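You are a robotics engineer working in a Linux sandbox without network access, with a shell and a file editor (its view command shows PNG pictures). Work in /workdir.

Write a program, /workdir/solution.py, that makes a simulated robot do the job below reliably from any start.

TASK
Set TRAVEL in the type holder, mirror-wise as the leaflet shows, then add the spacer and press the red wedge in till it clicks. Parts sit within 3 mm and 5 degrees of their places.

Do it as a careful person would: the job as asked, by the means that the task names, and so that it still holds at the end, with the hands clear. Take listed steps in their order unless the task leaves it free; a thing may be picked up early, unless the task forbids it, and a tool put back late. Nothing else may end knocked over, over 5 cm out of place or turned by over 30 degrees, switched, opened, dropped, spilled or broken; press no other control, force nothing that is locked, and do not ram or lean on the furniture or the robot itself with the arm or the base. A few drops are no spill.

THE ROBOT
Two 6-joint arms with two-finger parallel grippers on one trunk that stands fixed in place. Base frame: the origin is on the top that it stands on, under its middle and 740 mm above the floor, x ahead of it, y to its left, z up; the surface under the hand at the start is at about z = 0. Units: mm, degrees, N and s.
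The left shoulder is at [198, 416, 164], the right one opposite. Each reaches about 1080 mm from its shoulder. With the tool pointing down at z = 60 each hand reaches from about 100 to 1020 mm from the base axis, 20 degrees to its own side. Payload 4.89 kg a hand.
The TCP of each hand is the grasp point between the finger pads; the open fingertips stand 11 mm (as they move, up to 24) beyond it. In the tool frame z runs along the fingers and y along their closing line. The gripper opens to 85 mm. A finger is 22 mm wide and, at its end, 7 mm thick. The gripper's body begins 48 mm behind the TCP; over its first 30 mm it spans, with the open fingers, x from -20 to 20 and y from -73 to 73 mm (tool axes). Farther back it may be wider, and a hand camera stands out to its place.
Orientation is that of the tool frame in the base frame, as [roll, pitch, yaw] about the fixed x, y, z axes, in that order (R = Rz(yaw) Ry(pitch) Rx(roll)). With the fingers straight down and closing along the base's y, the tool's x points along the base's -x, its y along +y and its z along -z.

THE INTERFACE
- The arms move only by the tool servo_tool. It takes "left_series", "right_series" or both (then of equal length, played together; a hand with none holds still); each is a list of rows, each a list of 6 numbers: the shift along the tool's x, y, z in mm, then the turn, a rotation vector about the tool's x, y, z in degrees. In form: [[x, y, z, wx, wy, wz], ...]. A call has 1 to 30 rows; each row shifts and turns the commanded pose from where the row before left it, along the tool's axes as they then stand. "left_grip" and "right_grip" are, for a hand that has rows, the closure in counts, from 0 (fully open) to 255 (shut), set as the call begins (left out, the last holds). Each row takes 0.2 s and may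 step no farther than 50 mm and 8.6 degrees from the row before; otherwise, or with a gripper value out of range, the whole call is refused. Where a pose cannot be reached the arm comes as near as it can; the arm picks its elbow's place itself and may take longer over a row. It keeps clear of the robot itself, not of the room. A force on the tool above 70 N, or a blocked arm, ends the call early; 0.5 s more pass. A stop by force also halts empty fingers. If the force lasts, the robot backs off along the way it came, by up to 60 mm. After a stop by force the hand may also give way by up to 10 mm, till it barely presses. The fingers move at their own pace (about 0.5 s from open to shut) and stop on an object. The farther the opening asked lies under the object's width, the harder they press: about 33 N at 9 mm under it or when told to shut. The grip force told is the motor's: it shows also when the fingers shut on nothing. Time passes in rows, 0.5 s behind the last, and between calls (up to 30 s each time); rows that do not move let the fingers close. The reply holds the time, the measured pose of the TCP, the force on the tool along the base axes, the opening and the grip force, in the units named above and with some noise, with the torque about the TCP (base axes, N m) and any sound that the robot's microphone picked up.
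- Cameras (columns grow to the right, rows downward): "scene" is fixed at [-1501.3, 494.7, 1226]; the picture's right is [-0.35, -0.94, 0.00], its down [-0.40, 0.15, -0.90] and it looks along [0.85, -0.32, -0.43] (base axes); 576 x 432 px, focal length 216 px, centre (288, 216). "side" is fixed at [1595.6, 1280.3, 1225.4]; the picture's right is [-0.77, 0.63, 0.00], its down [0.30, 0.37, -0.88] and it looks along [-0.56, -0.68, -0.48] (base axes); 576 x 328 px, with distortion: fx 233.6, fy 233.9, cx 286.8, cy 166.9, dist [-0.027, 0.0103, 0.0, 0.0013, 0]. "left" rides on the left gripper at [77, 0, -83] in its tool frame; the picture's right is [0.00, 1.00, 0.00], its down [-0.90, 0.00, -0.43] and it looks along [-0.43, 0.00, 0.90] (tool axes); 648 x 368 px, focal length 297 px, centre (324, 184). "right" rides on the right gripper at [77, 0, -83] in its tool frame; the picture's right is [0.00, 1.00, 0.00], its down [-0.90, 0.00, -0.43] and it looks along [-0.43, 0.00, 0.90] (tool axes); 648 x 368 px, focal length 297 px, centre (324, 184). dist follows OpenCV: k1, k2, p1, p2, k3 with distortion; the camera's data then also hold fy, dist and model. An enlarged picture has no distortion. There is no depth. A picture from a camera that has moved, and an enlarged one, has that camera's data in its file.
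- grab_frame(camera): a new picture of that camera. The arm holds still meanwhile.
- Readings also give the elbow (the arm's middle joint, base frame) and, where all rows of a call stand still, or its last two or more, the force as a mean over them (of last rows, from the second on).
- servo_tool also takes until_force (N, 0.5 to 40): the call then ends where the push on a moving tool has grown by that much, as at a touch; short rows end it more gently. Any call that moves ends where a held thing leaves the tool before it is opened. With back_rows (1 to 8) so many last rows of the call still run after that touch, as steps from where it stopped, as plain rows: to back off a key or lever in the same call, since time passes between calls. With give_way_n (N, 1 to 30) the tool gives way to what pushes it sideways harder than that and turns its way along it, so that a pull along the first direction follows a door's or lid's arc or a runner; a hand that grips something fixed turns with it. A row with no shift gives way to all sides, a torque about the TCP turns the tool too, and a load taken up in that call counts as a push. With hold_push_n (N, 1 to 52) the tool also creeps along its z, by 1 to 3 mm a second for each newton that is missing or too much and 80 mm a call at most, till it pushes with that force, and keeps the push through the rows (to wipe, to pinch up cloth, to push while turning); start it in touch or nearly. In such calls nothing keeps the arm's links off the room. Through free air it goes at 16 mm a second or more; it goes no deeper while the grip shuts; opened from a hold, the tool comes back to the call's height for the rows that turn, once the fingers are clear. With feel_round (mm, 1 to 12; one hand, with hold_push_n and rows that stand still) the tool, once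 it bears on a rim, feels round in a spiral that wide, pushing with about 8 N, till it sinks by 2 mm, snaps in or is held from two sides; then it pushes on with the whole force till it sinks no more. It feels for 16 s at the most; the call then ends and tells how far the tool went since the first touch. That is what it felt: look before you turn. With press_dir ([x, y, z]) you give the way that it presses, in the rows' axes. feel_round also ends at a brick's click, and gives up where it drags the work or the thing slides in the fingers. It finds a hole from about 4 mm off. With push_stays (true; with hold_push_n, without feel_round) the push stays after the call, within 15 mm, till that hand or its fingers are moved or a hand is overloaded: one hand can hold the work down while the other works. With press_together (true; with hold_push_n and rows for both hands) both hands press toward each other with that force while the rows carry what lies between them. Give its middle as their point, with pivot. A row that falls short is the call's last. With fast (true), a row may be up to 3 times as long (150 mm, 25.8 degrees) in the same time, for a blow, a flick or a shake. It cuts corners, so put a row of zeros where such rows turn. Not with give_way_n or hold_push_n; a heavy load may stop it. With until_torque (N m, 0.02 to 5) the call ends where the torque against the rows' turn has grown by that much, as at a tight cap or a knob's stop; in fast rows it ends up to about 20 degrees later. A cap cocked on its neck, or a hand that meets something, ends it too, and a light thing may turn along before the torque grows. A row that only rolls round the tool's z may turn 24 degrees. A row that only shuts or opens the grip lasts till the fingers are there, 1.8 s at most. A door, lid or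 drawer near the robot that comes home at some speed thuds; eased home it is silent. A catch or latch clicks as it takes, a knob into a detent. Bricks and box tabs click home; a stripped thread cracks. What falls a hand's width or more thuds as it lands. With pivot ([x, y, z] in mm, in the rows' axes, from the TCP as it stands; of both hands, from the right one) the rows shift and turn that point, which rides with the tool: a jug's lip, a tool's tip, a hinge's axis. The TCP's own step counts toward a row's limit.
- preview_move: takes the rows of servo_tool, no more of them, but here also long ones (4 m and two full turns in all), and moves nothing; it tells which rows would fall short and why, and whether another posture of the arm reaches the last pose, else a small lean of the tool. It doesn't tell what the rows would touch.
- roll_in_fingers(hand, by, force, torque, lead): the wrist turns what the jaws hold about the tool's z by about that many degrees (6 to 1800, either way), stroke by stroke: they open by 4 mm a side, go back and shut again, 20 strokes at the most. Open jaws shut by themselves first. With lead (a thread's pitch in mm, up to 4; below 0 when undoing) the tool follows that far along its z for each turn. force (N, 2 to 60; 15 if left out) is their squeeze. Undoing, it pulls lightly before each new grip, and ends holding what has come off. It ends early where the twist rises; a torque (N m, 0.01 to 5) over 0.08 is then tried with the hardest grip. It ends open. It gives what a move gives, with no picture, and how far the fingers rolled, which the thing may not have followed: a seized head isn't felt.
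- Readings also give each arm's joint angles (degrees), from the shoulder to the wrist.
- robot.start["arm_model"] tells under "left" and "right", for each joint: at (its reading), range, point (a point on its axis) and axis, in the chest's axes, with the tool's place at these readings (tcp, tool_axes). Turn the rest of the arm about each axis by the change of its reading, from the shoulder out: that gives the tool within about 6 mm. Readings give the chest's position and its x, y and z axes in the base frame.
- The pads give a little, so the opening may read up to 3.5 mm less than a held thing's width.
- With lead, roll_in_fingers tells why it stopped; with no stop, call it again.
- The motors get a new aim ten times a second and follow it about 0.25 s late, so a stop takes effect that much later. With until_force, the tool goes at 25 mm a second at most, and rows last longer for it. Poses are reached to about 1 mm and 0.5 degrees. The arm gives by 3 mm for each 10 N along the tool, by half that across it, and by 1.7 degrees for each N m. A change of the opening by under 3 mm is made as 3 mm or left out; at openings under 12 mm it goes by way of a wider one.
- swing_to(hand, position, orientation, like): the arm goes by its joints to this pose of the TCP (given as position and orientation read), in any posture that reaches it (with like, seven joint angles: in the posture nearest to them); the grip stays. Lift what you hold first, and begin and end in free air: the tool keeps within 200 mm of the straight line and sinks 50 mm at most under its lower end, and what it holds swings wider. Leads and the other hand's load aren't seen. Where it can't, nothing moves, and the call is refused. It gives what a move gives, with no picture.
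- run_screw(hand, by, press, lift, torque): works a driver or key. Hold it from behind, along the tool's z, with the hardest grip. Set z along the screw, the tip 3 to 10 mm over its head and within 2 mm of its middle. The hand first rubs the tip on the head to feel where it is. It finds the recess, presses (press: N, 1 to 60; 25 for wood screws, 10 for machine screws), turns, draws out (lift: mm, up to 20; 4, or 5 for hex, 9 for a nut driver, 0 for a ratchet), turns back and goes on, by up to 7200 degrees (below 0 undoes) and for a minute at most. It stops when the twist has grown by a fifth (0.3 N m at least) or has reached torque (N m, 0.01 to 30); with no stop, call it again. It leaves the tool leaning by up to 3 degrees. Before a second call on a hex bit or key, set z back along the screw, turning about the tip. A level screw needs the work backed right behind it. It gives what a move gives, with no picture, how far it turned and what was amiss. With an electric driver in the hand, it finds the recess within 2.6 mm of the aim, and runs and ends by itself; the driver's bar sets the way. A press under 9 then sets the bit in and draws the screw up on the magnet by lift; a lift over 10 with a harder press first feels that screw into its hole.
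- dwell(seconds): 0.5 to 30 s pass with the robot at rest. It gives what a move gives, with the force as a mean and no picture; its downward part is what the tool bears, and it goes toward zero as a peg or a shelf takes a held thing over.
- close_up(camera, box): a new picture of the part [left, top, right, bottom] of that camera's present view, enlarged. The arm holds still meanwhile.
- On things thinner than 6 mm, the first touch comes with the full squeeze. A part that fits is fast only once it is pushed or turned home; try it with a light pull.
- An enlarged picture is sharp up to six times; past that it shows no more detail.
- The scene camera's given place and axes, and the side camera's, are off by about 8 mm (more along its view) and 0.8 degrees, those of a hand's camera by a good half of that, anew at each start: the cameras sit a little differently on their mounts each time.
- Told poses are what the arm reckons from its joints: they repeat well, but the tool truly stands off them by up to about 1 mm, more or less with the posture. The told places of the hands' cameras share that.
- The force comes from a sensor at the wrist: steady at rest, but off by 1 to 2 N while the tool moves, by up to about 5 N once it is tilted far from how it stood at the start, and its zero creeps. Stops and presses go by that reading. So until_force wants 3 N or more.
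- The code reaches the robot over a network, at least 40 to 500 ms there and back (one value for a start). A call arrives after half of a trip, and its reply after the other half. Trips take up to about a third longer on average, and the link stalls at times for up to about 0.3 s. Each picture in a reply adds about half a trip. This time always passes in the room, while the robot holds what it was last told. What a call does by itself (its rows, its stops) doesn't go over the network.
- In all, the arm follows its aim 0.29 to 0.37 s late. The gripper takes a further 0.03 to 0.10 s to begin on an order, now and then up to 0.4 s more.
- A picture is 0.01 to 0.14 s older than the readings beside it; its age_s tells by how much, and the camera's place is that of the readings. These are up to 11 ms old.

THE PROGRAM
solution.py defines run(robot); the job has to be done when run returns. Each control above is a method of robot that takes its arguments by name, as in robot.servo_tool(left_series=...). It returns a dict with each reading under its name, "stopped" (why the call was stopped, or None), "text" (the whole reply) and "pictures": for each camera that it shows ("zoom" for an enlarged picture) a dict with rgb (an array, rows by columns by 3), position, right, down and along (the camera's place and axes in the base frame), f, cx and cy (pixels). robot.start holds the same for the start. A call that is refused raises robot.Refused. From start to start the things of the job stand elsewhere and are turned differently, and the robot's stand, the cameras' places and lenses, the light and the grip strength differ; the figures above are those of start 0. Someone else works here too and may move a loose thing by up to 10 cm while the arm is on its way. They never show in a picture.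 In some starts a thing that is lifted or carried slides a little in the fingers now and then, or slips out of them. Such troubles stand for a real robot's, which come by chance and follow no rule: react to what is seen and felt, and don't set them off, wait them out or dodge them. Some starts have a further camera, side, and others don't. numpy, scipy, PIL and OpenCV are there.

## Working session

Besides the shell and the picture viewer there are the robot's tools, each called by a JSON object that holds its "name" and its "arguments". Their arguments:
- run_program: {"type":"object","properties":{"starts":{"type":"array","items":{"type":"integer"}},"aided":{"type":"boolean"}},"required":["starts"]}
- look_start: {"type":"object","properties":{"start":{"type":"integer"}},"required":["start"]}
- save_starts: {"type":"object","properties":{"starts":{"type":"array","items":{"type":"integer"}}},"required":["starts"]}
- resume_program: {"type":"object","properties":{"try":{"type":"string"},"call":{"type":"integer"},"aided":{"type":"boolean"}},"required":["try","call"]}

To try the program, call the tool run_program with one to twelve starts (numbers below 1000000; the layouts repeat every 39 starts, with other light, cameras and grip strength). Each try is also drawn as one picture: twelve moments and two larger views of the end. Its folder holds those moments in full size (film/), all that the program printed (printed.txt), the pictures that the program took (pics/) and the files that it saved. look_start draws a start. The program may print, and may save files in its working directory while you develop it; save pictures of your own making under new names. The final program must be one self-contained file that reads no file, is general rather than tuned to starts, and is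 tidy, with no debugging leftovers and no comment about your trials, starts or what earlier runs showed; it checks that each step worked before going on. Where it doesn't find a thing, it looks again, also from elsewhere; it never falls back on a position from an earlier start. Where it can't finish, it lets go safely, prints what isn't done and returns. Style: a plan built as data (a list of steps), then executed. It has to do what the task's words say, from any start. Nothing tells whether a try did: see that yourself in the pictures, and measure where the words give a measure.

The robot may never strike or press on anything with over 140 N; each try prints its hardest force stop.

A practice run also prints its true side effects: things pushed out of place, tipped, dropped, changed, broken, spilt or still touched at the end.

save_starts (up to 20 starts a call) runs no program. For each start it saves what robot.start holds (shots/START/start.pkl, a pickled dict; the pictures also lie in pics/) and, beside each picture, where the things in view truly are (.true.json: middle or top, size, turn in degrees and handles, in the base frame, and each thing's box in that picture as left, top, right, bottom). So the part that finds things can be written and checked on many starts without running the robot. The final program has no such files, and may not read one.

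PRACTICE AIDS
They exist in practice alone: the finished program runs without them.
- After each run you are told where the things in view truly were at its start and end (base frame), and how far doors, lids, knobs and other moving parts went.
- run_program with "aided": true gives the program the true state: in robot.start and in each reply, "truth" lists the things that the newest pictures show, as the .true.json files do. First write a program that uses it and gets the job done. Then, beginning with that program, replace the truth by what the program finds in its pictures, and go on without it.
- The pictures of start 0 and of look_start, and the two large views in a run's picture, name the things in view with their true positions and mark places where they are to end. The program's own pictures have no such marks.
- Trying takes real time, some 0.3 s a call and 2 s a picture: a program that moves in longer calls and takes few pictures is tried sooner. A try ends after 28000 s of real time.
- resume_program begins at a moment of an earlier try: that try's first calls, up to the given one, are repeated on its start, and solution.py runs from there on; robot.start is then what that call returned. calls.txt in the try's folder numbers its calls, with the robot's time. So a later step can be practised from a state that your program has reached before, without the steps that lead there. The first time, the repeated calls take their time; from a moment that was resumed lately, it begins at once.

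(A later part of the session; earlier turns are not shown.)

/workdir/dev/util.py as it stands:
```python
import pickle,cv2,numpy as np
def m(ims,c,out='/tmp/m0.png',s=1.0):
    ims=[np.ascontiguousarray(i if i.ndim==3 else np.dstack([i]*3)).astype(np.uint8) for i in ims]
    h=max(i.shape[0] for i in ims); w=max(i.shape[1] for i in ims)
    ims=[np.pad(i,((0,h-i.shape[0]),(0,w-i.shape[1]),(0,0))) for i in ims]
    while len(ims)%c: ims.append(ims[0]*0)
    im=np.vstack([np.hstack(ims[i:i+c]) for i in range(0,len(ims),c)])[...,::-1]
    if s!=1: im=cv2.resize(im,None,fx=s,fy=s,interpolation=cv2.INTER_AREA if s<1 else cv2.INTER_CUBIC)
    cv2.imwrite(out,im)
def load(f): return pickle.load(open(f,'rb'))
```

```bash
cd /workdir; cat src/d_scene.py src/e_arm.py src/f_plan.py
```

```text
# ---------------------------------------------------------------- what stands on the table

Care = namedtuple('Care', 'reach gap intrusion')
CARES = (Care(8, 1.5, 0), Care(4, 1.2, 25), Care(4, 0.3, 60), Care(1, 0.3, 120), Care(1, -1, 300))
CELL, MAP_CORNER, TALLEST = 10.0, np.array([-500.0, -700.0]), 300.0
CELLS = MAP_CORNER + CELL * np.moveaxis(np.indices((150, 190)), 0, -1)


def grown(hull, margin):
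    """A hull's corners with a level margin round them."""
    return np.vstack([hull + (margin * np.cos(a), margin * np.sin(a), 0) for a in np.radians(range(0, 360, 45))])


class Room:
    """The free room over the table: known things as upright boxes, all else as a map of heights."""

    def __init__(self, hulls, table, heights):
        self.table, self.heights = table, heights
        boxes = [cv2.minAreaRect(np.float32(hull[:, :2])) for hull in hulls]
        self.axes = np.reshape([turn('z', angle)[:2, :2].T for _, _, angle in boxes], (-1, 2))
        self.middles = (self.axes * np.repeat([box[0] for box in boxes], 2, axis=0).reshape(-1, 2)).sum(1)
        self.halves = np.ravel([box[1] for box in boxes]) / 2
        self.tops = np.array([hull[:, 2].max() for hull in hulls])

    def apart(self, points):
        """Each point's distance from the known things; negative inside."""
        beside = np.abs(points[:, :2] @ self.axes.T - self.middles) - self.halves
        apart = np.maximum(np.maximum(beside[:, ::2], beside[:, 1::2]), points[:, 2:] - self.tops)
        return apart.min(1, initial=np.inf)

    def gap(self, points):
        """The least distance of the points from the table and the known things."""
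        return min(self.apart(points).min(), points[:, 2].min() - self.table)

    def intrusion(self, points):
        """How deep the points reach into room that was not seen to be empty."""
        cells = np.clip(np.round((points[:, :2] - MAP_CORNER) / CELL), 0, np.array(self.heights.shape) - 1)
        return (self.heights[tuple(cells.astype(int).T)] - points[:, 2]).max()

    def allows(self, side, tool, opening, care):
        if reach_margin(side, tool) < care.reach:
            return False
        points = apply(tool, hand_points(round(opening)))
        return self.intrusion(points) <= care.intrusion and self.gap(points) >= care.gap

    def hides(self, points, eye):
        toward = (eye - points) / np.linalg.norm(eye - points, axis=1, keepdims=True)
        rays = points[:, None] + np.array([1.5, 4, 8, 13, 19, 26])[:, None] * toward[:, None]
        return (self.apart(rays.reshape(-1, 3)) < -0.2).reshape(rays.shape[:2]).any(1)


class Scene:
    """Where things were last seen.  Spares are the hulls of letters that the word does not need."""

    def __init__(self):
        self.holder, self.places, self.spares, self.pictures = None, {}, [], []
        self.heights = np.full(CELLS.shape[:2], TALLEST)
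        self.bare, self.case = np.zeros(CELLS.shape[:2], bool), []

    @property
    def table(self):
        return 0.0 if self.holder is None else self.holder[2, 3] - RIM_HEIGHT

    def holder_hulls(self):
        return [] if self.holder is None else [apply(self.holder, box_corners(*box)) for box in HOLDER_BOXES]

    def part_hulls(self, without=None):
        return [apply(at, part.corners) for part, at in self.places.items() if part is not without]

    def room(self, without=None):
        return Room(self.holder_hulls() + self.part_hulls(without) + self.spares, self.table, self.heights)

    def is_set(self, part, tolerance):
        """Whether the part was last seen at its place, within tolerance (mm) and 4 degrees."""
        if part not in self.places:
            return False
        misses = [difference(self.holder @ part.place, self.places[part] @ alike) for alike in part.alike]
        return any(np.linalg.norm(miss[:3]) < tolerance and np.linalg.norm(miss[3:]) < 4 for miss in misses)

    def chart(self):
        """Map how tall unknown things may be: room is empty where the table or the type case shows through it."""
        known = [grown(hull, 7) for hull in self.holder_hulls() + self.part_hulls()]
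        levels = np.arange(0, TALLEST + 1, 15)
        points = np.stack([np.dstack([CELLS, np.full(CELLS.shape[:2], self.table + z)]) for z in levels], axis=2)
        empty = np.zeros(points.shape[:3], bool)
        empty[..., -1] = True
        for picture in self.pictures:
            green = cv2.blur(greenness(picture.tone), (3, 3)) > TABLE_GREEN
            wooden = cv2.blur(yellowness(picture.tone), (9, 9)) > 0.05
            through = green | (wooden * picture.silhouette(self.case) + picture.silhouette(known) > 0)
            pixels = picture.project(points)
            empty |= sample(cv2.erode(through * picture.in_view, None), pixels) > 0.5
            self.bare |= sample(green * picture.in_view, pixels[:, :, 0]) > 0.5
        tall = ndimage.maximum_filter(levels[empty.argmax(2)], 3)
        self.heights = self.table + np.where(tall > 0, tall, -TALLEST)

    def free_spots(self, without):
        """Places on the bare table with room round them, the handiest first."""
        points = np.column_stack([CELLS.reshape(-1, 2), np.full(self.bare.size, self.table)])
        room = np.minimum(ndimage.distance_transform_edt(self.bare).ravel() * CELL, self.room(without).apart(points))
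        far = np.linalg.norm(points - self.holder[:3, 3], axis=1)
        merit = np.where(room > 40, np.minimum(room, 80) - 0.2 * far, -np.inf)
        spots = []
        while len(spots) < 8 and merit.max() > -np.inf:
            spots.append(points[merit.argmax(), :2])
            merit[np.linalg.norm(points[:, :2] - spots[-1], axis=1) < 70] = -np.inf
        return spots


# ---------------------------------------------------------------- moving

ROW_STEP, ROW_TURN, MOST_ROWS = 36.0, 7.5, 30
TRAVEL_LEVELS = (0, 150, 220, 300, 400)


def in_rows(poses, step=ROW_STEP):
    """The poses after the first, with others put between them so that each is one row from the last."""
    result = []
    for a, b in zip(poses, poses[1:]):
        six = difference(a, b)
        count = int(max(np.linalg.norm(six[:3]) / step, np.linalg.norm(six[3:]) / ROW_TURN)) + 1
        result += [a @ twist(six * k / count) for k in range(1, count + 1)]
    return result


def way_between(side, start, goal, level):
    """Up to the level, over by the joints, and down; None where the arm cannot get that high."""
    ends = [raised(end, max(level - end[2, 3], 0)) for end in (start, goal)]
    joints = [joints_for(side, end) for end in ends]
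    if any(angles is None for angles in joints):
        return None
    count = int(np.abs(joints[1] - joints[0]).max() / 6) + 2
    over = [tool_at(side, angles) for angles in np.linspace(*joints, count)]
    for tool, height in zip(over, np.linspace(ends[0][2, 3], ends[1][2, 3], count)):
        tool[2, 3] = height
    return in_rows([start] + over + [goal])


class Arm:
    """One arm with its gripper and camera.  aim is the pose that it has been told to hold."""

    def __init__(self, robot, side):
        self.robot, self.side = robot, side
        self.correction, self.calibrated, self.sounds = np.zeros(6), False, set()
        self.read(robot.start)
        self.aim = self.tool

    def read(self, reply):
        rotation = Rotation.from_euler('xyz', reply[self.side + '_orientation'], degrees=True)
        self.tool = pose(rotation.as_matrix(), reply[self.side + '_position'])
        self.force = np.array(reply[self.side + '_wrist_force'])
        self.opening = reply[self.side + '_gripper_width']
        self.sounds.add(str(reply.get('heard')))

    def send(self, poses, opening=None, **options):
        """One call of the servo; gives why it was stopped, if it was."""
        options[self.side + '_series'] = [difference(a, b).tolist() for a, b in zip([self.aim] + poses, poses)]
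        if opening is not None:
            options[self.side + '_grip'] = int(np.clip(round(3 * (FULL_OPENING - opening)), 0, 255))
        try:
            reply = self.robot.servo_tool(**options)
        except self.robot.Refused as refusal:
            raise Trouble(f'a move was refused: {refusal}')
        self.read(reply)
        self.aim = self.tool if reply['stopped'] else poses[-1]
        return reply['stopped']

    def follow(self, poses, opening=None, touch=None):
        """Run through the poses; with touch (N), end at a touch and tell whether there was one."""
        for first in range(0, len(poses), MOST_ROWS):
            stopped = self.send(poses[first:first + MOST_ROWS], opening, **({'until_force': touch} if touch else {}))
            if stopped and touch and 'force on the tool' in stopped:
                return True
            miss = difference(self.aim, self.tool)
            if stopped or np.linalg.norm(miss[:3]) > 6 or np.linalg.norm(miss[3:]) > 2.5:
                self.aim = self.tool
                raise Trouble(stopped or 'the arm fell short of its aim')
            self.aim = self.aim @ twist(0.4 * miss)
        return False

    def line(self, goal, step=ROW_STEP, **options):
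        return self.follow(in_rows([self.aim, goal], step), **options)

    def grip(self, opening):
        self.follow([self.aim], opening)

    def travel(self, goal, room, opening=None, load=np.empty((0, 3))):
        """Go to the goal by the lowest way that keeps clear; load is what it holds, in the tool frame."""
        outline = np.vstack([hand_points(round(max(self.opening, opening or 0))), load])

        def risk(tool):
            points = apply(tool, outline)
            return (0.01 + 10 * np.clip(6 - reach_margin(self.side, tool), 0, 100)
                    + 20 * max(8 - room.gap(points), 0) + max(room.intrusion(points) + 10, 0))

        ways = [way for level in TRAVEL_LEVELS if (way := way_between(self.side, self.aim, goal, level))]
        if not ways:
            raise Trouble('the arm cannot get there')
        self.follow(min(ways, key=lambda way: sum(map(risk, way))), opening)

    def look(self):
        data = self.robot.grab_frame(camera=self.side)['pictures'][self.side]
        return Picture(data, self.correction, self.tool, self.opening)

    def close_up(self, points, margin):
        """An enlarged picture of these points and a margin (mm) round them."""
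        eye = self.tool @ CAMERA_POSE @ twist(self.correction)
        local = apply(np.linalg.inv(eye), points)
        depth = np.maximum(local[:, 2:], 20)
        low = (PICTURE_SIZE / 2 + FOCAL * (local[:, :2] - margin) / depth).min(0)
        high = (PICTURE_SIZE / 2 + FOCAL * (local[:, :2] + margin) / depth).max(0)
        half = PICTURE_SIZE / 2 * np.clip(((high - low) / PICTURE_SIZE).max(), 1 / 6, 1)
        middle = np.clip((low + high) / 2, half, PICTURE_SIZE - half)
        reply = self.robot.close_up(camera=self.side, box=np.r_[middle - half, middle + half].tolist())
        return Picture(reply['pictures']['zoom'], self.correction, self.tool, self.opening)

    def views_of(self, point, room, count, distances=(200, 300)):
        """Poses from which to see the point, as unlike each other as can be, in the order of the wrist's roll."""
        for care in CARES:
            poses = [looking_at(point, distance, heading, pitch) for distance in distances
                     for pitch in (0, -12, CAMERA_PITCH) for heading in range(0, 360, 30)]
            poses = [tool for tool in poses if room.allows(self.side, tool, FULL_OPENING, care._replace(gap=15))]
            if len(poses) >= count:
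                break
        traits = np.array([np.r_[(point - apply(tool, CAMERA)) / 150, tool[:3, 1] / 2] for tool in poses])
        chosen = [0] if poses else []
        while len(chosen) < min(count, len(poses)):
            chosen.append(cdist(traits, traits[chosen]).min(1).argmax())
        return sorted((poses[k] for k in chosen), key=lambda tool: joints_for(self.side, tool)[5])


# ---------------------------------------------------------------- choosing grips

HOVER = 50.0
FINGER_ROOM = 8.0
STEEPEST_GRIP = 62.0
Grasp = namedtuple('Grasp', 'tool width cost')
Move = namedtuple('Move', 'side start grasp goal')


def grasp_within(part, approach, closing, limits, asides, cost):
    """The grip from that way whose pads cover most of the part and keep within the (normal, least) limits."""
    axes = np.column_stack([np.cross(closing, approach), closing, approach])
    width = np.ptp(part.corners @ closing)
    aside, depth = (grid.ravel() for grid in np.meshgrid(asides, np.arange(-10, 3.1, 0.25)))
    tcp = part.middle + np.outer(aside, axes[:, 0]) + np.outer(depth - tip_reach(width), approach)
    pad, inner = pad_points(width, 1.0) @ axes.T, (part.inner - part.middle) @ axes
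    cover = ((np.abs(inner[:, 0] - aside[:, None]) < PAD_WIDTH / 2) & (inner[:, 2] < depth[:, None])).mean(1)
    for normal, least in limits:
        cover[tcp @ normal + (pad @ normal).min() < least] = 0
    best = np.argmax(cover + 0.001 * (depth - np.abs(aside)))
    if cover[best] < 0.12:
        return None
    return Grasp(pose(axes, tcp[best]), width, cost + 100 * max(0.3 - cover[best], 0))


@functools.lru_cache(None)
def setting_grasps(part):
    """Grips that leave the pads clear of the rim and of the part before, upright or leaning along the channel."""
    grasps = []
    for lean, side in itertools.product(range(-40, 41, 10), (1, -1)):
        clear = apply(turn('y', max(lean, 0)), (-1, 0, 0))
        limits = [(UP, CHANNEL_DEPTH + 2), (clear, clear @ (part.width / 2, 0, BODY_HEIGHT + RELIEF) + 0.5)]
        grasps.append(grasp_within(part, apply(turn('y', lean), -UP), np.array([0, side, 0]), limits,
                                   np.arange(-15, 15.1, 0.25), abs(lean)))
    return [grasp for grasp in grasps if grasp]


@functools.lru_cache(None)
def turning_grasps(part, face, onto):
    """Grips that take the part off one face and put it down on the same or a neighbouring one."""
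    downs, grasps = np.array([part.faces[face], part.faces[onto]]), []
    limits = [(-down, 2.5 - (part.corners @ down).max()) for down in downs]
    swing = angle_between(*downs) / 2
    for closing in part.closings:
        if swing > 55 or np.abs(downs @ closing).max() > 0.01:
            continue
        for tilt, aside in itertools.product(range(-45, 46, 15), (0, 5, -5, 9, -9)):
            if swing + abs(tilt) < STEEPEST_GRIP:
                approach = apply(twist(np.r_[0, 0, 0, closing * tilt]), downs.sum(0) / np.linalg.norm(downs.sum(0)))
                grasps.append(grasp_within(part, approach, closing, limits, [aside], swing + abs(tilt) + abs(aside)))
    return [grasp for grasp in grasps if grasp]


def pressing_poses(point):
    """Poses that put the lowest part of the shut fingertips on the point, with their lean."""
    for lean, heading in itertools.product((0, 15, -15, 30, -30, 45, -45), range(0, 360, 30)):
        tool = tool_pose((0, 0, 0), heading, lean)
        tips = apply(tool, pad_points(0, 1.0))
        yield shift(*(point - tips[tips[:, 2] < tips[:, 2].min() + 0.1].mean(0))) @ tool, abs(lean)


class Planner:
    """Chooses the next move of one part: straight to its place, or first to a free spot for a new grip."""

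    def __init__(self, scene, part, side, failures):
        self.scene, self.part, self.failures = scene, part, failures
        self.room, self.spots = scene.room(part), scene.free_spots(part)
        self.sides = {name: 0 if name == side else 14 for name in MIRROR}
        self.care, self.settings, self.stages = CARES[0], [], {}

    def can_reach(self, side, tool, opening):
        """Whether the hand can come down to that pose, and has not failed there twice."""
        if -tool[2, 2] < np.cos(np.radians(STEEPEST_GRIP)) or abs(tool[2, 1]) > 0.3:
            return False
        misses = [difference(tool, failed) for name, failed in self.failures if name == side]
        return (sum(np.linalg.norm(miss) < 8 for miss in misses) < 2
                and all(self.room.allows(side, raised(tool, height), opening, self.care) for height in (0, HOVER)))

    def can_grip(self, side, at, grasp):
        return self.can_reach(side, at @ grasp.tool, grasp.width + FINGER_ROOM)

    def by_cost(self, grasps):
        return sorted(((grasp.cost + extra, side, grasp) for grasp in grasps for side, extra in self.sides.items()),
                      key=lambda option: option[0])

    def rests(self, face):
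        """Poses on the free spots with that face down."""
        return [self.part.resting(self.part.faces[face], *spot, yaw, self.scene.table)
                for spot in self.spots for yaw in range(0, 360, 30)]

    def good_rests(self, face, stops):
        """Those rests from which the part gets to its place with that many more stops."""
        if (face, stops) not in self.stages:
            self.stages[face, stops] = [at for at in self.rests(face) if self.move_from(at, stops)]
        return self.stages[face, stops]

    def move_from(self, at, stops):
        """The first move of a way to the part's place with that many stops, or None."""
        part = self.part
        if stops == 0:
            return next((Move(side, at @ alike, grasp, None) for _, side, grasp in self.settings
                         for alike in part.alike if self.can_grip(side, at @ alike, grasp)), None)
        face = part.face_down(at)
        for onto in range(len(part.faces)):
            grasps = turning_grasps(part, face, onto)
            if grasps and (goals := self.good_rests(onto, stops - 1)):
                for _, side, grasp in self.by_cost(grasps):
                    if self.can_grip(side, at, grasp):
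                        for goal in goals:
                            if self.can_grip(side, goal, grasp):
                                return Move(side, at, grasp, goal)
        return None

    def next_move(self):
        place = self.scene.holder @ self.part.place
        for self.care in CARES:
            options = [option for option in self.by_cost(setting_grasps(self.part))
                       if self.can_grip(option[1], place, option[2])]
            if options:
                self.settings = [option for option in options if option[0] < options[0][0] + 16]
                break
        for self.care in CARES:
            self.stages = {}
            for stops in range(3):
                if move := self.move_from(self.scene.places[self.part], stops):
                    return move
        raise Trouble('no grip will take it to its place')

    def way_down(self, side, grasp, face):
        """A free spot where the part can be left with this grip."""
        for self.care in CARES:
            for at in self.rests(face):
                if self.can_grip(side, at, grasp):
                    return at
        raise Trouble('there is no room to put it down')

    def press(self, point):
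        """The hand and the pose with which to press on the point."""
        options = [(lean + extra, side, tool) for tool, lean in pressing_poses(point)
                   for side, extra in self.sides.items()]
        for self.care in CARES:
            for _, side, tool in sorted(options, key=lambda option: option[0]):
                if self.can_reach(side, tool, 0):
                    return side, tool
        raise Trouble('neither hand can get at it')
```

```bash
cd /workdir; cat src/g_look.py src/h_job.py
```

```text
# ---------------------------------------------------------------- finding things

SURVEY_HEIGHT = 400.0
SURVEY_VIEWS = [tool_pose((x, y, SURVEY_HEIGHT), heading, CAMERA_PITCH) for x, y, heading in (
    (330, 700, 180), (380, 450, 180), (320, 130, 180), (150, 190, 160), (470, 280, 180), (300, 0, 210),
    (430, 600, 230), (150, 720, 230), (400, 200, 120))]
GOOD_FIT, LEGIBLE = 0.7, 0.48


class Finder:
    """The two arms, of which one works while the other is parked, and what they find with their cameras."""

    def __init__(self, robot, parts):
        self.arms = {side: Arm(robot, side) for side in MIRROR}
        self.arm, self.scene = self.arms['left'], Scene()
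        self.parts, self.letters = parts, [part for part in parts if part.outlines]

    def use(self, side):
        if self.arm.side != side:
            self.arm.travel(PARKED[self.arm.side], self.scene.room())
            self.arm = self.arms[side]
        if not self.arm.calibrated:
            self.calibrate([], 0.5)

    def look_from(self, view):
        """A wide picture from there, which also goes into the map."""
        self.arm.travel(view, self.scene.room(), FULL_OPENING)
        self.scene.pictures.append(self.arm.look())
        return self.scene.pictures[-1]

    def find_holder(self):
        scene, found = self.scene, []
        for arm in self.arms.values():
            arm.line(raised(arm.aim, SURVEY_HEIGHT - arm.aim[2, 3]))
        self.arms['right'].travel(PARKED['right'], scene.room())
        for number, view in enumerate(SURVEY_VIEWS):
            picture = self.look_from(view)
            for guess, score in holder_guesses(picture):
                if score > 3 and (fit := rim_in(picture, guess)).share > 0.8:
                    found.append((score, guess, (picture, picture.project(apply(fit.at, RIM_CORNERS)))))
            if found and number >= 2:
                break
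        else:
            raise Trouble('the holder is not to be seen')
        guess = max(found, key=lambda entry: entry[0])[1]
        sightings = [sighting for _, at, sighting in found if np.linalg.norm(difference(guess, at)) < 40]
        scene.holder = fit_camera(sightings, guess, 30, self.arm.correction)
        scene.chart()
        self.calibrate(sightings, 30)

    def calibrate(self, sightings, doubt):
        """Look at the holder from several sides to learn how this hand's camera sits on its mount."""
        arm, scene, known, sharp = self.arm, self.scene, self.scene.holder, 0
        for count in (4, 7):
            for view in arm.views_of(known[:3, 3], scene.room(), count):
                self.look_from(view)
                picture = arm.close_up(apply(scene.holder, RIM_CORNERS), 22)
                fit = rim_in(picture, scene.holder)
                corners = apply(fit.at, RIM_CORNERS)
                if fit.share > 0.75 and picture.shows(corners).all():
                    sightings.append((picture, picture.project(corners)))
                    scene.holder, sharp = fit_camera(sightings, known, doubt, arm.correction), sharp + 1
            if min(sharp, len(sightings)) >= 3:
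                arm.calibrated = True
                return scene.chart()
        raise Trouble('the holder does not show clearly enough')

    def find(self, parts, near=()):
        """Look for those of the parts whose places are not known: first near the points, then everywhere."""
        scene = self.scene
        views = [(self.arm.side, view) for point in near for view in self.arm.views_of(point, scene.room(), 2, [300])]
        for side, view in views + [('left', view) for view in SURVEY_VIEWS[1:] + SURVEY_VIEWS[:1]]:
            missing = [part for part in parts if part not in scene.places]
            if not missing:
                break
            self.use(side)
            wide = self.look_from(view)
            if any(part.outlines for part in missing):
                self.read_letters(wide, note_spares=not near)
            hints = [(part, hint) for part in missing if part not in scene.places and (near or not part.outlines)
                     for hint in self.hints(wide, part)]
            scene.chart()
            for part, hint in hints:
                if part not in scene.places:
                    self.inspect(part, hint)
        scene.chart()
        if missing := [part.name for part in parts if part not in scene.places]:
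            raise Trouble('not found: ' + ', '.join(missing))

    def close_ups(self, wide, part, covered, count):
        """The likeliest points for such a part in the wide picture, each with a close-up that shows it."""
        level, pictures = self.scene.table + part.height * 0.7, []
        for pixel in spots(wide, part, level, self.scene.holder_hulls() + self.scene.part_hulls() + covered)[:count]:
            point = wide.on_level(pixel, level)
            around = point + box_corners((-13, -13, -10), (13, 13, 8))
            if wide.shows(around).all():
                if not any(picture.shows(around).all() for picture in pictures):
                    pictures.append(self.arm.close_up(around, 25))
                yield point, max(pictures, key=lambda picture: picture.shows(around).sum())

    def read_letters(self, wide, note_spares):
        """Note the upright letters in view."""
        scene, support = self.scene, self.scene.table + CASE_FLOOR
        for point, picture in self.close_ups(wide, self.letters[0], [], 16):
            fits = {part: match_resting([picture], part, point, part.faces[:1], support) for part in self.letters}
            part = max(fits, key=lambda part: legibility(picture, part, fits[part].at))
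            others = [hull for hull in scene.spares if np.linalg.norm(hull.mean(0)[:2] - point[:2]) > 14]
            if legibility(picture, part, fits[part].at) > LEGIBLE:
                scene.places.setdefault(part, fits[part].at)
                scene.spares = others
            else:
                part = max(fits, key=lambda part: fits[part].share)
                body = refine([picture], part.body_edges, fits[part].at, (2, 2, 0, 0, 0, 8))
                if not note_spares or body.share < 0.55:
                    continue
                scene.spares = others + [grown(apply(body.at, part.corners), 1.5)]
            scene.case.append(grown(apply(fits[part].at, part.corners), 70))

    def hints(self, wide, part):
        """Points where a close-up shows something of the part's shape, lying any way up."""
        scene = self.scene
        fits = [match_resting([picture], part, point, part.faces, scene.table, scene.room().hides)
                for point, picture in self.close_ups(wide, part, scene.spares, 3)]
        return [apply(fit.at, part.middle) for fit in sorted(fits, key=lambda fit: -fit.share) if fit.share > 0.6]

    def inspect(self, part, point):
        """Look at the point from several sides and note the part if it is there."""
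        scene, pictures = self.scene, []
        for view in self.arm.views_of(point, scene.room(), 3):
            self.look_from(view)
            pictures.append(self.arm.close_up(point[None], 28))
        if pictures:
            fit = max((match_resting(pictures, part, point, part.faces, scene.table + support, scene.room().hides)
                       for support in (0, CASE_FLOOR)), key=lambda fit: fit.evidence)
            if any(self.confirms(picture, part, fit) for picture in pictures):
                scene.places[part] = fit.at

    @staticmethod
    def confirms(picture, part, fit):
        face_up = part.outlines and fit.at[2, 2] > 0.9
        return legibility(picture, part, fit.at) > LEGIBLE - 0.08 if face_up else fit.share > GOOD_FIT

    def resight(self, part, expected, picture=None):
        """Note where the part is if it shows at or close to that pose, and tell whether it does."""
        picture = picture or self.arm.close_up(apply(expected, part.corners), 10)
        pivot, hidden = shift(*apply(expected, part.middle)), self.scene.room(part).hides
        poses = [pivot @ turn('z', yaw) @ np.linalg.inv(pivot) @ expected for yaw in range(-15, 16, 5)]
        fit = match([picture], part, poses, 7.5, hidden)
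        loose = refine([picture], part.edges, fit.at, (5, 5, 5, 0, 0, 5), hidden=hidden)
        if abs(loose.at[2, 3] - expected[2, 3]) > 2.5 and loose.evidence > fit.evidence:
            fit = loose
        if self.confirms(picture, part, fit):
            self.scene.places[part] = fit.at
            return True
        return False


# ---------------------------------------------------------------- doing the job

SETTING_GAP = 3.0
OVER_SLOT = 36.0
HARDEST_PRESS = 58.0
SQUEEZE = 12.0


class Job(Finder):
    """The skills that the plan is made of."""

    def __init__(self, robot, parts):
        super().__init__(robot, parts)
        self.held, self.working_at, self.failures, self.traces = None, None, [], {}
        self.surveyed, self.checked, self.clicked = False, 0, False

    def planner(self, part):
        return Planner(self.scene, part, self.arm.side, self.failures)

    def survey(self):
        self.find(self.parts)
        self.surveyed = True

    def lose(self, part, *points):
        """Forget where the part is, but keep the points near which to look for it."""
        self.scene.places.pop(part, None)
        self.traces[part] = [np.r_[point[:2], self.scene.table + 10] for point in points]

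    def expect(self, part, at, what):
        if not self.resight(part, at):
            self.lose(part, at[:3, 3])
            raise Trouble(what)

    def advance(self, part):
        """Move the part one leg of the way to its place."""
        if part not in self.scene.places:
            self.find([part], self.traces[part])
        if self.scene.is_set(part, 4.5):
            return
        self.checked = min(self.checked, self.parts.index(part))
        move = self.planner(part).next_move()
        self.use(move.side)
        self.pick(part, move.start, move.grasp)
        if move.goal is None:
            self.insert(part, move.grasp)
        else:
            self.put_down(part, move.grasp, move.goal)

    def carry(self, goal):
        part, grasp, _ = self.held
        self.arm.travel(goal, self.scene.room(part), load=apply(np.linalg.inv(grasp.tool), part.corners))
        self.check_grip()

    def check_grip(self):
        if not -3.6 < self.arm.opening - self.held[1].width < 1.5:
            raise Trouble(f'the fingers are {self.arm.opening:.1f} mm apart: the part is not squarely between them')

    def pick(self, part, at, grasp):
        arm, opening = self.arm, grasp.width + FINGER_ROOM
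        self.working_at = at @ grasp.tool
        arm.travel(raised(self.working_at, HOVER), self.scene.room(), opening)
        self.expect(part, at, 'it is no longer where it was')
        miss, at = difference(at, self.scene.places[part]), self.scene.places[part]
        if np.linalg.norm(miss[:3]) > 4 or np.linalg.norm(miss[3:]) > 5:
            raise Trouble('it has shifted')
        tool = at @ grasp.tool
        arm.follow(in_rows([arm.aim, raised(tool, HOVER), raised(tool, 30)], 20))
        if arm.line(tool, step=5, touch=5):
            self.lose(part, at[:3, 3])
            raise Trouble('the fingers met something on the way down')
        self.held = part, grasp, at
        arm.grip(grasp.width - SQUEEZE)
        self.check_grip()
        arm.line(raised(tool, HOVER), step=15)
        self.check_grip()

    def release(self, part, grasp, at):
        """Let go, rise and see that the part stays."""
        self.arm.grip(grasp.width + FINGER_ROOM - 1)
        self.held, self.scene.places[part] = None, at
        self.arm.line(raised(self.arm.aim, HOVER), step=15)
        self.expect(part, at, 'it did not stay as it was put')

    def put_down(self, part, grasp, at):
        arm = self.arm
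        tool = self.working_at = at @ grasp.tool
        self.carry(raised(tool, HOVER))
        arm.line(raised(tool, 14), step=20)
        arm.line(raised(tool, -2), step=1.5, touch=4)
        self.release(part, grasp, at)

    def slot(self, part):
        """Where the part comes to stand, in the holder's frame, behind the one before it."""
        index = self.parts.index(part)
        if index == 0:
            return part.place
        before = self.parts[index - 1]
        seen = apply(np.linalg.inv(self.scene.holder) @ self.scene.places[before], before.middle)
        return shift(min(seen[0] - before.place[0, 3], 0), 0, 0) @ part.place

    def insert(self, part, grasp):
        """Lower the part into the channel, a little short of its place, and slide it up to the row."""
        arm, is_wedge = self.arm, part is self.parts[-1]
        short = shift(-SETTING_GAP, 0, 0) @ self.slot(part) @ grasp.tool
        self.working_at = self.scene.holder @ part.place @ grasp.tool
        self.carry(raised(self.scene.holder @ short, OVER_SLOT))
        held_at = arm.tool @ np.linalg.inv(grasp.tool)
        picture = arm.close_up(apply(held_at, part.corners), 32)
        if has_slid(picture, part, held_at):
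            raise Trouble('it has slid in the fingers')
        rim = refine([picture], RIM_EDGES, self.scene.holder, (0.3, 1.5, 0, 0, 0, 0.5))
        holder = rim.at if rim.share > 0.5 else self.scene.holder
        along = holder[:3, 0]
        arm.sounds.clear()
        if is_wedge:
            if arm.line(raised(holder @ short, CHANNEL_DEPTH + 3), step=3, touch=5):
                raise Trouble('it met something above the channel')
            self.slide(along, SETTING_GAP + 8)
            start = shift(*(-0.4 * along)) @ arm.aim
        else:
            start = raised(holder @ short, OVER_SLOT - 6)
        self.lower(start, (holder @ short)[2, 3], holder[:3, 1])
        if not is_wedge:
            arm.line(raised(arm.aim, 0.5))
            self.slide(along, SETTING_GAP + 3 + part.place[0, 3] - self.slot(part)[0, 3])
        self.release(part, grasp, holder @ part.place)

    def slide(self, along, farthest):
        if not self.arm.line(shift(*(farthest * along)) @ self.arm.aim, step=2, touch=4):
            raise Trouble('it did not come up against the row')

    def lower(self, start, floor, across):
        """Go down till the tool is at the floor's height; where the rim is in the way, try a little aside."""
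        arm = self.arm
        for aside in (0, 0.6, -0.6, 1.2, -1.2):
            top = shift(*(aside * across)) @ start
            arm.follow(in_rows([arm.aim, raised(arm.aim, top[2, 3] - arm.aim[2, 3]), top], 10))
            arm.line(raised(top, floor - 2.5 - top[2, 3]), step=3, touch=5)
            above = arm.tool[2, 3] - floor
            if above < 4:
                return
            if abs(above - CHANNEL_DEPTH) > 3:
                break
            start = raised(start, floor + CHANNEL_DEPTH + 3 - start[2, 3])
        raise Trouble(f'it stopped {above:.0f} mm above the bottom of the channel')

    def check_row(self, count):
        """See that the first so many parts stand in their places."""
        scene, unseen = self.scene, self.parts[:count]
        for view in self.arm.views_of(scene.holder[:3, 3], scene.room(), 3):
            self.arm.travel(view, scene.room(), FULL_OPENING)
            picture = self.arm.close_up(apply(scene.holder, RIM_CORNERS), 8)
            unseen = [part for part in unseen
                      if not (self.resight(part, scene.holder @ part.place, picture) and scene.is_set(part, 4.5))]
            if not unseen:
                self.checked = count
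                return
        for part in unseen:
            self.lose(part, scene.holder[:3, 3])
        raise Trouble('not in place: ' + ', '.join(part.name for part in unseen))

    def press(self, wedge):
        """Push on the wedge's head with the shut fingers till it clicks."""
        if 'snap' not in self.arm.sounds:
            head = apply(self.scene.places[wedge], (0, 0, wedge.height))
            side, self.working_at = self.planner(wedge).press(head)
            self.use(side)
            arm, tool = self.arm, self.working_at
            arm.travel(raised(tool, HOVER), self.scene.room(), 0)
            self.expect(wedge, self.scene.places[wedge], 'the wedge is no longer in its place')
            tool = shift(*(apply(self.scene.places[wedge], (0, 0, wedge.height)) - head)) @ tool
            arm.line(raised(tool, 8), step=20)
            arm.sounds.clear()
            idle = arm.force[2]
            for _ in range(30):
                if 'snap' in arm.sounds or abs(arm.force[2] - idle) > HARDEST_PRESS or arm.send([raised(arm.aim, -1.5)]):
                    break
            arm.line(raised(tool, HOVER), step=15)
        self.clicked = 'snap' in self.arm.sounds
        if not self.clicked:
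            raise Trouble('it did not click')

    def recover(self):
        """After a trouble: rise clear, and put down whatever is still in the hand."""
        arm, where = self.arm, self.arm.tool[:3, 3]
        if self.working_at is not None:
            self.failures.append((arm.side, self.working_at))
        self.working_at = None
        if self.held:
            part, grasp, taken_from = self.held
            if arm.opening < 6 or np.linalg.norm(difference(taken_from @ grasp.tool, arm.tool)) < 5:
                arm.grip(max(arm.opening, grasp.width) + FINGER_ROOM - 1)
                self.held = None
                self.lose(part, where, taken_from[:3, 3])
        arm.line(raised(arm.aim, max(self.scene.table + 110 - arm.aim[2, 3], 0)), step=15)
        if self.held:
            self.put_down(part, grasp, self.planner(part).way_down(arm.side, grasp, part.face_down(taken_from)))

    def leave(self):
        """Take the hands clear; one that still holds something first lets it down onto the table."""
        arm = self.arm
        if self.held:
            arm.line(raised(arm.aim, self.scene.table - arm.aim[2, 3]), step=4, touch=5)
            arm.grip(arm.opening + FINGER_ROOM)
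        arm.line(raised(arm.aim, max(self.scene.table + 150 - arm.aim[2, 3], 0)))


Step = namedtuple('Step', 'name action is_done tries')


def make_plan(job):
    *row, wedge = job.parts

    def setting(part):
        return Step(f'set the {part.name}', lambda: job.advance(part), lambda: job.scene.is_set(part, 4.5), 14)

    def checking(name, count):
        return Step(name, lambda: job.check_row(count), lambda: job.checked >= count, 4)

    return [
        Step('find the holder', job.find_holder, lambda: job.arms['left'].calibrated, 2),
        Step('find the parts', job.survey, lambda: job.surveyed, 2),
        *[setting(part) for part in row],
        checking('check the word and the spacer', len(row)),
        setting(wedge),
        Step('press the wedge in till it clicks', lambda: job.press(wedge), lambda: job.clicked, 4),
        checking('check the locked holder', len(job.parts)),
    ]


def attempt(name, action):
    try:
        action()
        return True
    except Trouble as trouble:
        print(f'{name}: {trouble}')
        return False


def run(robot):
    job = Job(robot, make_parts())
    plan, tried = make_plan(job), Counter()
    while (step := next((step for step in plan if not step.is_done()), None)) and tried[step.name] < step.tries:
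        tried[step.name] += 1
        job.working_at = None
        if not attempt(step.name, step.action):
            any(attempt('recover', job.recover) for _ in range(3))
    attempt('take the hands clear', job.leave)
    undone = [step.name for step in plan if not step.is_done()]
    print('Not done: ' + '; '.join(undone) if undone else f'{WORD} is set and the wedge has clicked in.')
```

```bash
cd /workdir; cat dev/trace.py dev/env.py dev/show.py; cat layouts.txt | head -50; ls runs | tail -5
```

```text
# ---- development tracing
import pickle, time, traceback, warnings; warnings.simplefilter("ignore")
LOG=[]; PICS=[]; JOB=[]; T0=time.time()
def note(*a): LOG.append('%6.1f '%(time.time()-T0)+' '.join(str(x) for x in a))
np.set_printoptions(suppress=True,linewidth=200,precision=2)
_pinit=Picture.__init__
def _rec(self,data,correction,tool,opening):
    _pinit(self,data,correction,tool,opening); self.n=len(PICS)
    d={k:v for k,v in data.items() if k!='rgb'}; d['png']=cv2.imencode('.png',self.rgb)[1]
    PICS.append(dict(data=d,tool=tool,opening=opening,correction=correction)); note('   pic',self.n,'f',round(self.focal))
Picture.__init__=_rec
def short(x):
    if isinstance(x,Part): return x.name
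    if isinstance(x,Picture): return 'pic%d'%x.n
    if isinstance(x,Fit): return 'Fit(%s %.2f %s)'%(short(x.at),x.share,x.evidence)
    if isinstance(x,Grasp): return 'G(%s w%.0f c%.0f)'%(short(x.tool),x.width,x.cost)
    if isinstance(x,np.ndarray) and x.shape==(4,4): return '%s%s'%(x[:3,3].round(1),Rotation.from_matrix(x[:3,:3]).as_euler('xyz',degrees=True).round(1))
    if isinstance(x,(list,tuple)): return '['+','.join(short(y) for y in x[:8])+']'
    if isinstance(x,float): return '%.2f'%x
    return str(x) if not callable(x) else ''
def wrap(owner,name,after=False):
    f=owner[name] if isinstance(owner,dict) else getattr(owner,name)
    def g(*a,**k):
        args=' '.join(short(x) for x in a if not isinstance(x,(Finder,Planner,Arm)))
        if not after: note(name,args)
        r=f(*a,**k)
        if after: note('  ',name,args,'->',short(r))
        return r
    if isinstance(owner,dict): owner[name]=g
    else: setattr(owner,name,g)
for n in 'advance pick insert put_down release press check_row recover leave lose'.split(): wrap(Job,n)
for n in 'find inspect read_letters'.split(): wrap(Finder,n)
for n in 'hints resight'.split(): wrap(Finder,n,True)
wrap(Planner,'next_move',True); wrap(globals(),'has_slid',True); wrap(globals(),'rim_in',True); wrap(globals(),'fit_camera',True)
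_conf=Finder.confirms
def conf(picture,part,fit):
    r=_conf(picture,part,fit); H=JOB[0].scene.holder
    note('     confirms',short(picture),part.name,short(fit),'leg %.2f'%legibility(picture,part,fit.at) if part.outlines else '',r,difference(H@part.place,fit.at) if np.linalg.norm(fit.at[:3,3]-H[:3,3])<70 else ''); return r
Finder.confirms=staticmethod(conf)
_send=Arm.send
def send(self,poses,opening=None,**o):
    r=_send(self,poses,opening,**o); job=JOB[0]; extra=''
    if job.held and job.scene.holder is not None:
        part,grasp,_=job.held; d=difference(job.scene.holder@part.place,self.tool@np.linalg.inv(grasp.tool))
        if np.linalg.norm(d[:3])<45: extra='slot %s'%d[:3]
    note('     send',self.side,len(poses),'open',opening,o,'->',short(self.tool),'miss',difference(poses[-1],self.tool)[:3].round(1),'F',self.force,'w',self.opening,extra,r or '',self.sounds-{'None'} or '')
    return r
Arm.send=send
_att=attempt
def attempt(name,action):
    def act():
        try: action()
        except Trouble as e: note('TROUBLE',name,e); raise
    return _att(name,act)
_jinit=Job.__init__
def jinit(self,*a): JOB.append(self); _jinit(self,*a)
Job.__init__=jinit
_run=run
def run(robot):
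    try: _run(robot)
    except Exception: note(traceback.format_exc()); print(traceback.format_exc()[-700:])
    finally:
        open('log.txt','w').write('\n'.join(LOG)); sc=JOB[0].scene
        pickle.dump(dict(pics=PICS,holder=sc.holder,places={p.name:a for p,a in sc.places.items()},spares=sc.spares,heights=sc.heights,bare=sc.bare),open('trace.pkl','wb'))
        print('%d pics %.0fs'%(len(PICS),time.time()-T0))
import pickle,glob,time,sys,os
sys.path.insert(0,'/workdir/dev')
from util import m, load
for f in sorted(glob.glob('/workdir/src/*.py')): exec(compile(open(f).read(),f,'exec'))
np.set_printoptions(suppress=True,linewidth=170,precision=2)
def draw(pic,edges,at,im=None,col=(255,255,0)):
    im=pic.rgb.copy() if im is None else im
    sh,px,n=pic.edge_view(edges,at)
    for p in px: cv2.circle(im,tuple((p*8).round().astype(int)),7,col,-1,cv2.LINE_AA,3)
    return im
def yaw_of(T): return np.degrees(np.arctan2(T[1,0],T[0,0]))
def g1(start):
    d=load(sorted(glob.glob('/workdir/runs/*_start%d/g1.pkl'%start))[-1])
    d['pics']=[(e['tag'],Picture(e['data'],d['correction'],e['tool'],e['opening'])) for e in d['log']]
    return d
G1=[1,24,3,10,23,27,13,19,35,7]
def trace(run):
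    d=load(glob.glob('/workdir/runs/%s/trace.pkl'%run)[-1])
    class L:
        def __getitem__(s,k):
            e=d['pics'][k]; data=dict(e['data']); data['rgb']=cv2.imdecode(data['png'],1); return Picture(data,e['correction'],e['tool'],e['opening'])
        def __len__(s): return len(d['pics'])
    d['P']=L(); return d
def E(pos,eul): return pose(Rotation.from_euler('xyz',eul,degrees=True).as_matrix(),pos)
PS=make_parts(); PN={p.name:p for p in PS}
exec(open('/workdir/dev/env.py').read())
d=trace(sys.argv[1]); ks=[int(k) for k in sys.argv[2:]]
m([cv2.putText(d['P'][k].rgb.copy(),str(k),(5,25),0,.8,(255,255,0),2) for k in ks],2 if len(ks)<5 else 3,s=1 if len(ks)<5 else .75)
0 [206.9, 921.5, 343.2] [-180.0, 0.0, -179.9] [474.9, 13.0, 295.2] [180.0, 0.2, -179.9] [-0.0, -0.0, 164.1] 297.1
      brass letter t type [277.0, 689.0, 17.0] [15.0, 17.0, 24.0] -72.0
      brass letter r type [356.0, 582.0, 17.0] [16.0, 17.0, 24.0] 108.0
      brass letter a type [359.0, 715.0, 17.0] [17.0, 17.0, 24.0] 108.0
      brass letter v type [289.0, 649.0, 17.0] [16.0, 17.0, 24.0] -72.0
      brass letter e type [371.0, 675.0, 17.0] [15.0, 17.0, 24.0] -72.0
      brass letter l type [318.0, 702.0, 17.0] [14.0, 17.0, 24.0] 18.0
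      steel spacer [364.0, 285.0, 10.0] [12.0, 17.0, 20.0] -24.0
      wooden palm [420.0, -163.0, 57.0] [119.0, 30.0, 85.0] -90.0
      passport cover [410.0, 85.0, 5.0] [98.0, 138.0, 9.0] -94.0
      foil order slip [535.0, 80.0, 0.0] [100.0, 65.0, 1.0] -96.0
      palm block [420.0, -168.0, 15.0] [75.0, 60.0, 29.0] -90.0
      finger block [285.0, -135.0, 10.0] [230.0, 56.0, 20.0] -90.0
      brass letter n type [330.0, 662.0, 17.0] [17.0, 17.0, 24.0] -72.0
1 [466.5, 578.2, 252.4] [180.0, 0.0, 180.0] [653.2, -281.7, 272.1] [-179.9, 0.0, -180.0] [-0.1, 0.2, 164.2] 297.1
      brass letter t type [357.0, 439.0, 17.0] [15.0, 17.0, 24.0] -106.0
      brass letter r type [364.0, 306.0, 17.0] [16.0, 17.0, 24.0] 74.0
      brass letter a type [440.0, 415.0, 17.0] [17.0, 17.0, 24.0] 74.0
      brass letter v type [346.0, 399.0, 17.0] [16.0, 17.0, 24.0] -106.0
      brass letter e type [428.0, 375.0, 17.0] [15.0, 17.0, 24.0] -106.0
      brass letter l type [398.0, 427.0, 17.0] [14.0, 17.0, 24.0] -16.0
      brass letter n type [387.0, 387.0, 17.0] [17.0, 17.0, 24.0] -106.0
      type case [381.0, 367.0, 6.0] [205.0, 165.0, 11.0] -106.0
      brass letter f type [417.0, 335.0, 17.0] [14.0, 17.0, 24.0] -106.0
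      brass letter p type [375.0, 347.0, 17.0] [13.0, 17.0, 24.0] -106.0
      brass letter w type [334.0, 358.0, 17.0] [20.0, 17.0, 24.0] 74.0
      brass letter k type [405.0, 294.0, 17.0] [18.0, 17.0, 24.0] -16.0
      brass letter y type [323.0, 318.0, 17.0] [18.0, 17.0, 24.0] -106.0
2 [206.7, 925.0, 329.4] [180.0, 0.0, -179.9] [473.7, 36.2, 263.5] [-180.0, 0.0, 180.0] [-0.1, 0.0, 164.0] 297.1
      brass letter t type [263.0, 558.0, 17.0] [15.0, 17.0, 24.0] -84.0
      brass letter r type [319.0, 437.0, 17.0] [16.0, 17.0, 24.0] 96.0
      brass letter a type [348.0, 567.0, 17.0] [17.0, 17.0, 24.0] 96.0
      brass letter v type [267.0, 516.0, 17.0] [16.0, 17.0, 24.0] -84.0
      brass letter e type [353.0, 525.0, 17.0] [15.0, 17.0, 24.0] -84.0
      brass letter l type [305.0, 562.0, 17.0] [14.0, 17.0, 24.0] 6.0
      passport cover [410.0, -15.0, 5.0] [98.0, 138.0, 9.0] -94.0
      foil order slip [535.0, -20.0, 0.0] [100.0, 65.0, 1.0] -96.0
      wooden palm [420.0, -263.0, 57.0] [119.0, 30.0, 85.0] -90.0
      palm block [420.0, -268.0, 15.0] [75.0, 60.0, 29.0] -90.0
      foil stamp leaflet [527.0, 393.0, 133.0] [420.0, 193.0, 265.0] -89.0
      finger block [285.0, -235.0, 10.0] [230.0, 56.0, 20.0] -90.0
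3 [207.9, 915.2, 304.5] [180.0, 0.1, -179.8] [474.6, 2.7, 256.8] [-180.0, -0.1, -180.0] [0.2, 0.0, 164.0] 297.1
      brass letter t type [293.0, 618.0, 17.0] [15.0, 17.0, 24.0] -79.0
      brass letter r type [359.0, 503.0, 17.0] [16.0, 17.0, 24.0] 101.0
      brass letter a type [378.0, 635.0, 17.0] [17.0, 17.0, 24.0] 101.0
      brass letter v type [301.0, 577.0, 17.0] [16.0, 17.0, 24.0] -79.0
      brass letter e type [386.0, 593.0, 17.0] [15.0, 17.0, 24.0] -79.0
      brass letter l type [336.0, 626.0, 17.0] [14.0, 17.0, 24.0] 11.0
      steel spacer [178.0, 316.0, 10.0] [12.0, 17.0, 20.0] -142.0
      red locking wedge [299.0, 197.0, 4.0] [14.0, 17.0, 22.0] 43.0
020_start27
020_start3
020_start35
020_start7
021_start3
```

```bash
cd /workdir; ls runs/021_start3 runs/021_start3/film | head -40; grep -n "wedge" runs/021_start3/log.txt | head -30; cat runs/021_start3/printed.txt | head -30
```

```text
runs/021_start3:
calls.txt
film
film.png
log.txt
pics
printed.txt
solution.py
trace.pkl

runs/021_start3/film:
00_0s.png
01_46s.png
02_69s.png
03_117s.png
04_180s.png
05_238s.png
06_336s.png
07_423s.png
08_582s.png
09_813s.png
10_904s.png
11_1057s.png
95:  30.6 find [T,R,A,V,E,L,spacer,wedge]
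112:  48.2    hints pic11 wedge -> [[299.15 195.71   4.14]]
113:  48.4 inspect wedge [299.15 195.71   4.14]
124:  64.2      confirms pic25 wedge Fit([307.1 203.5   2.2][ -0.  -77.1  42.8] 0.80 121)  True 
501: 386.6 advance wedge
503: 387.3 pick wedge [307.1 203.5   2.2][ -0.  -77.1  42.8] G([18.5  0.  35.9][180.   53.5   0. ] w17 c76)
506: 391.0      confirms pic102 wedge Fit([306.7 203.1   2.2][  0.  -77.1  42.8] 0.86 30)  True 
507: 391.0    resight wedge [307.1 203.5   2.2][ -0.  -77.1  42.8] -> True
512: 395.2 put_down wedge G([18.5  0.  35.9][180.   53.5   0. ] w17 c76) [190. 340.  -0.][  0.   0. -90.]
516: 403.1 release wedge G([18.5  0.  35.9][180.   53.5   0. ] w17 c76) [190. 340.  -0.][  0.   0. -90.]
520: 405.3      confirms pic103 wedge Fit([190.2 332.6  -0. ][  0.    0.  -90.4] 0.38 -19)  False 
521: 405.3    resight wedge [190. 340.  -0.][  0.   0. -90.] -> False
522: 405.3 lose wedge [190.   340.    -0.01]
523: 405.3 TROUBLE set the wedge it did not stay as it was put
526: 406.1 advance wedge
527: 406.1 find [wedge] [[190.   340.     9.99]]
531: 409.9    hints pic104 wedge -> [[190.12 336.45   6.63]]
532: 410.5 inspect wedge [190.12 336.45   6.63]
540: 420.7 TROUBLE set the wedge the arm fell short of its aim
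543: 421.3 advance wedge
544: 421.3 find [wedge] [[190.   340.     9.99]]
549: 428.9    hints pic110 wedge -> [[190.18 336.43   6.64]]
550: 429.6 inspect wedge [190.18 336.43   6.64]
558: 439.3 TROUBLE set the wedge the arm fell short of its aim
561: 439.8 advance wedge
562: 439.8 find [wedge] [[190.   340.     9.99]]
567: 446.4    hints pic116 wedge -> [[189.91 336.41   6.67]]
568: 447.2 inspect wedge [189.91 336.41   6.67]
576: 456.4 TROUBLE set the wedge the arm fell short of its aim
579: 457.1 advance wedge
set the T: it has slid in the fingers
recover: stopped in row 19 (left hand): the held thing left the tool; the commanded pose is now the measured one
solution.py:1490: UserWarning: Gimbal lock detected. Setting third angle to zero since it is not possible to uniquely determine all angles.
  note('     confirms',short(picture),part.name,short(fit),'leg %.2f'%legibility(picture,part,fit.at) if part.outlines else '',r,difference(H@part.place,fit.at) if np.linalg.norm(fit.at[:3,3]-H[:3,3])<70 else ''); return r
solution.py:1470: UserWarning: Gimbal lock detected. Setting third angle to zero since it is not possible to uniquely determine all angles.
  if isinstance(x,(list,tuple)): return '['+','.join(short(y) for y in x[:8])+']'
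solution.py:1476: UserWarning: Gimbal lock detected. Setting third angle to zero since it is not possible to uniquely determine all angles.
  args=' '.join(short(x) for x in a if not isinstance(x,(Finder,Planner,Arm)))
set the wedge: it did not stay as it was put
set the wedge: the arm fell short of its aim
set the wedge: the arm fell short of its aim
set the wedge: the arm fell short of its aim
set the wedge: the arm fell short of its aim
set the wedge: the arm fell short of its aim
set the wedge: the arm fell short of its aim
set the wedge: the arm fell short of its aim
set the wedge: the arm fell short of its aim
set the wedge: the arm fell short of its aim
set the wedge: the arm fell short of its aim
set the wedge: the arm fell short of its aim
set the wedge: the arm fell short of its aim
set the wedge: the arm fell short of its aim
Not done: set the wedge; press the wedge in till it clicks; check the locked holder
182 pics 645s
```

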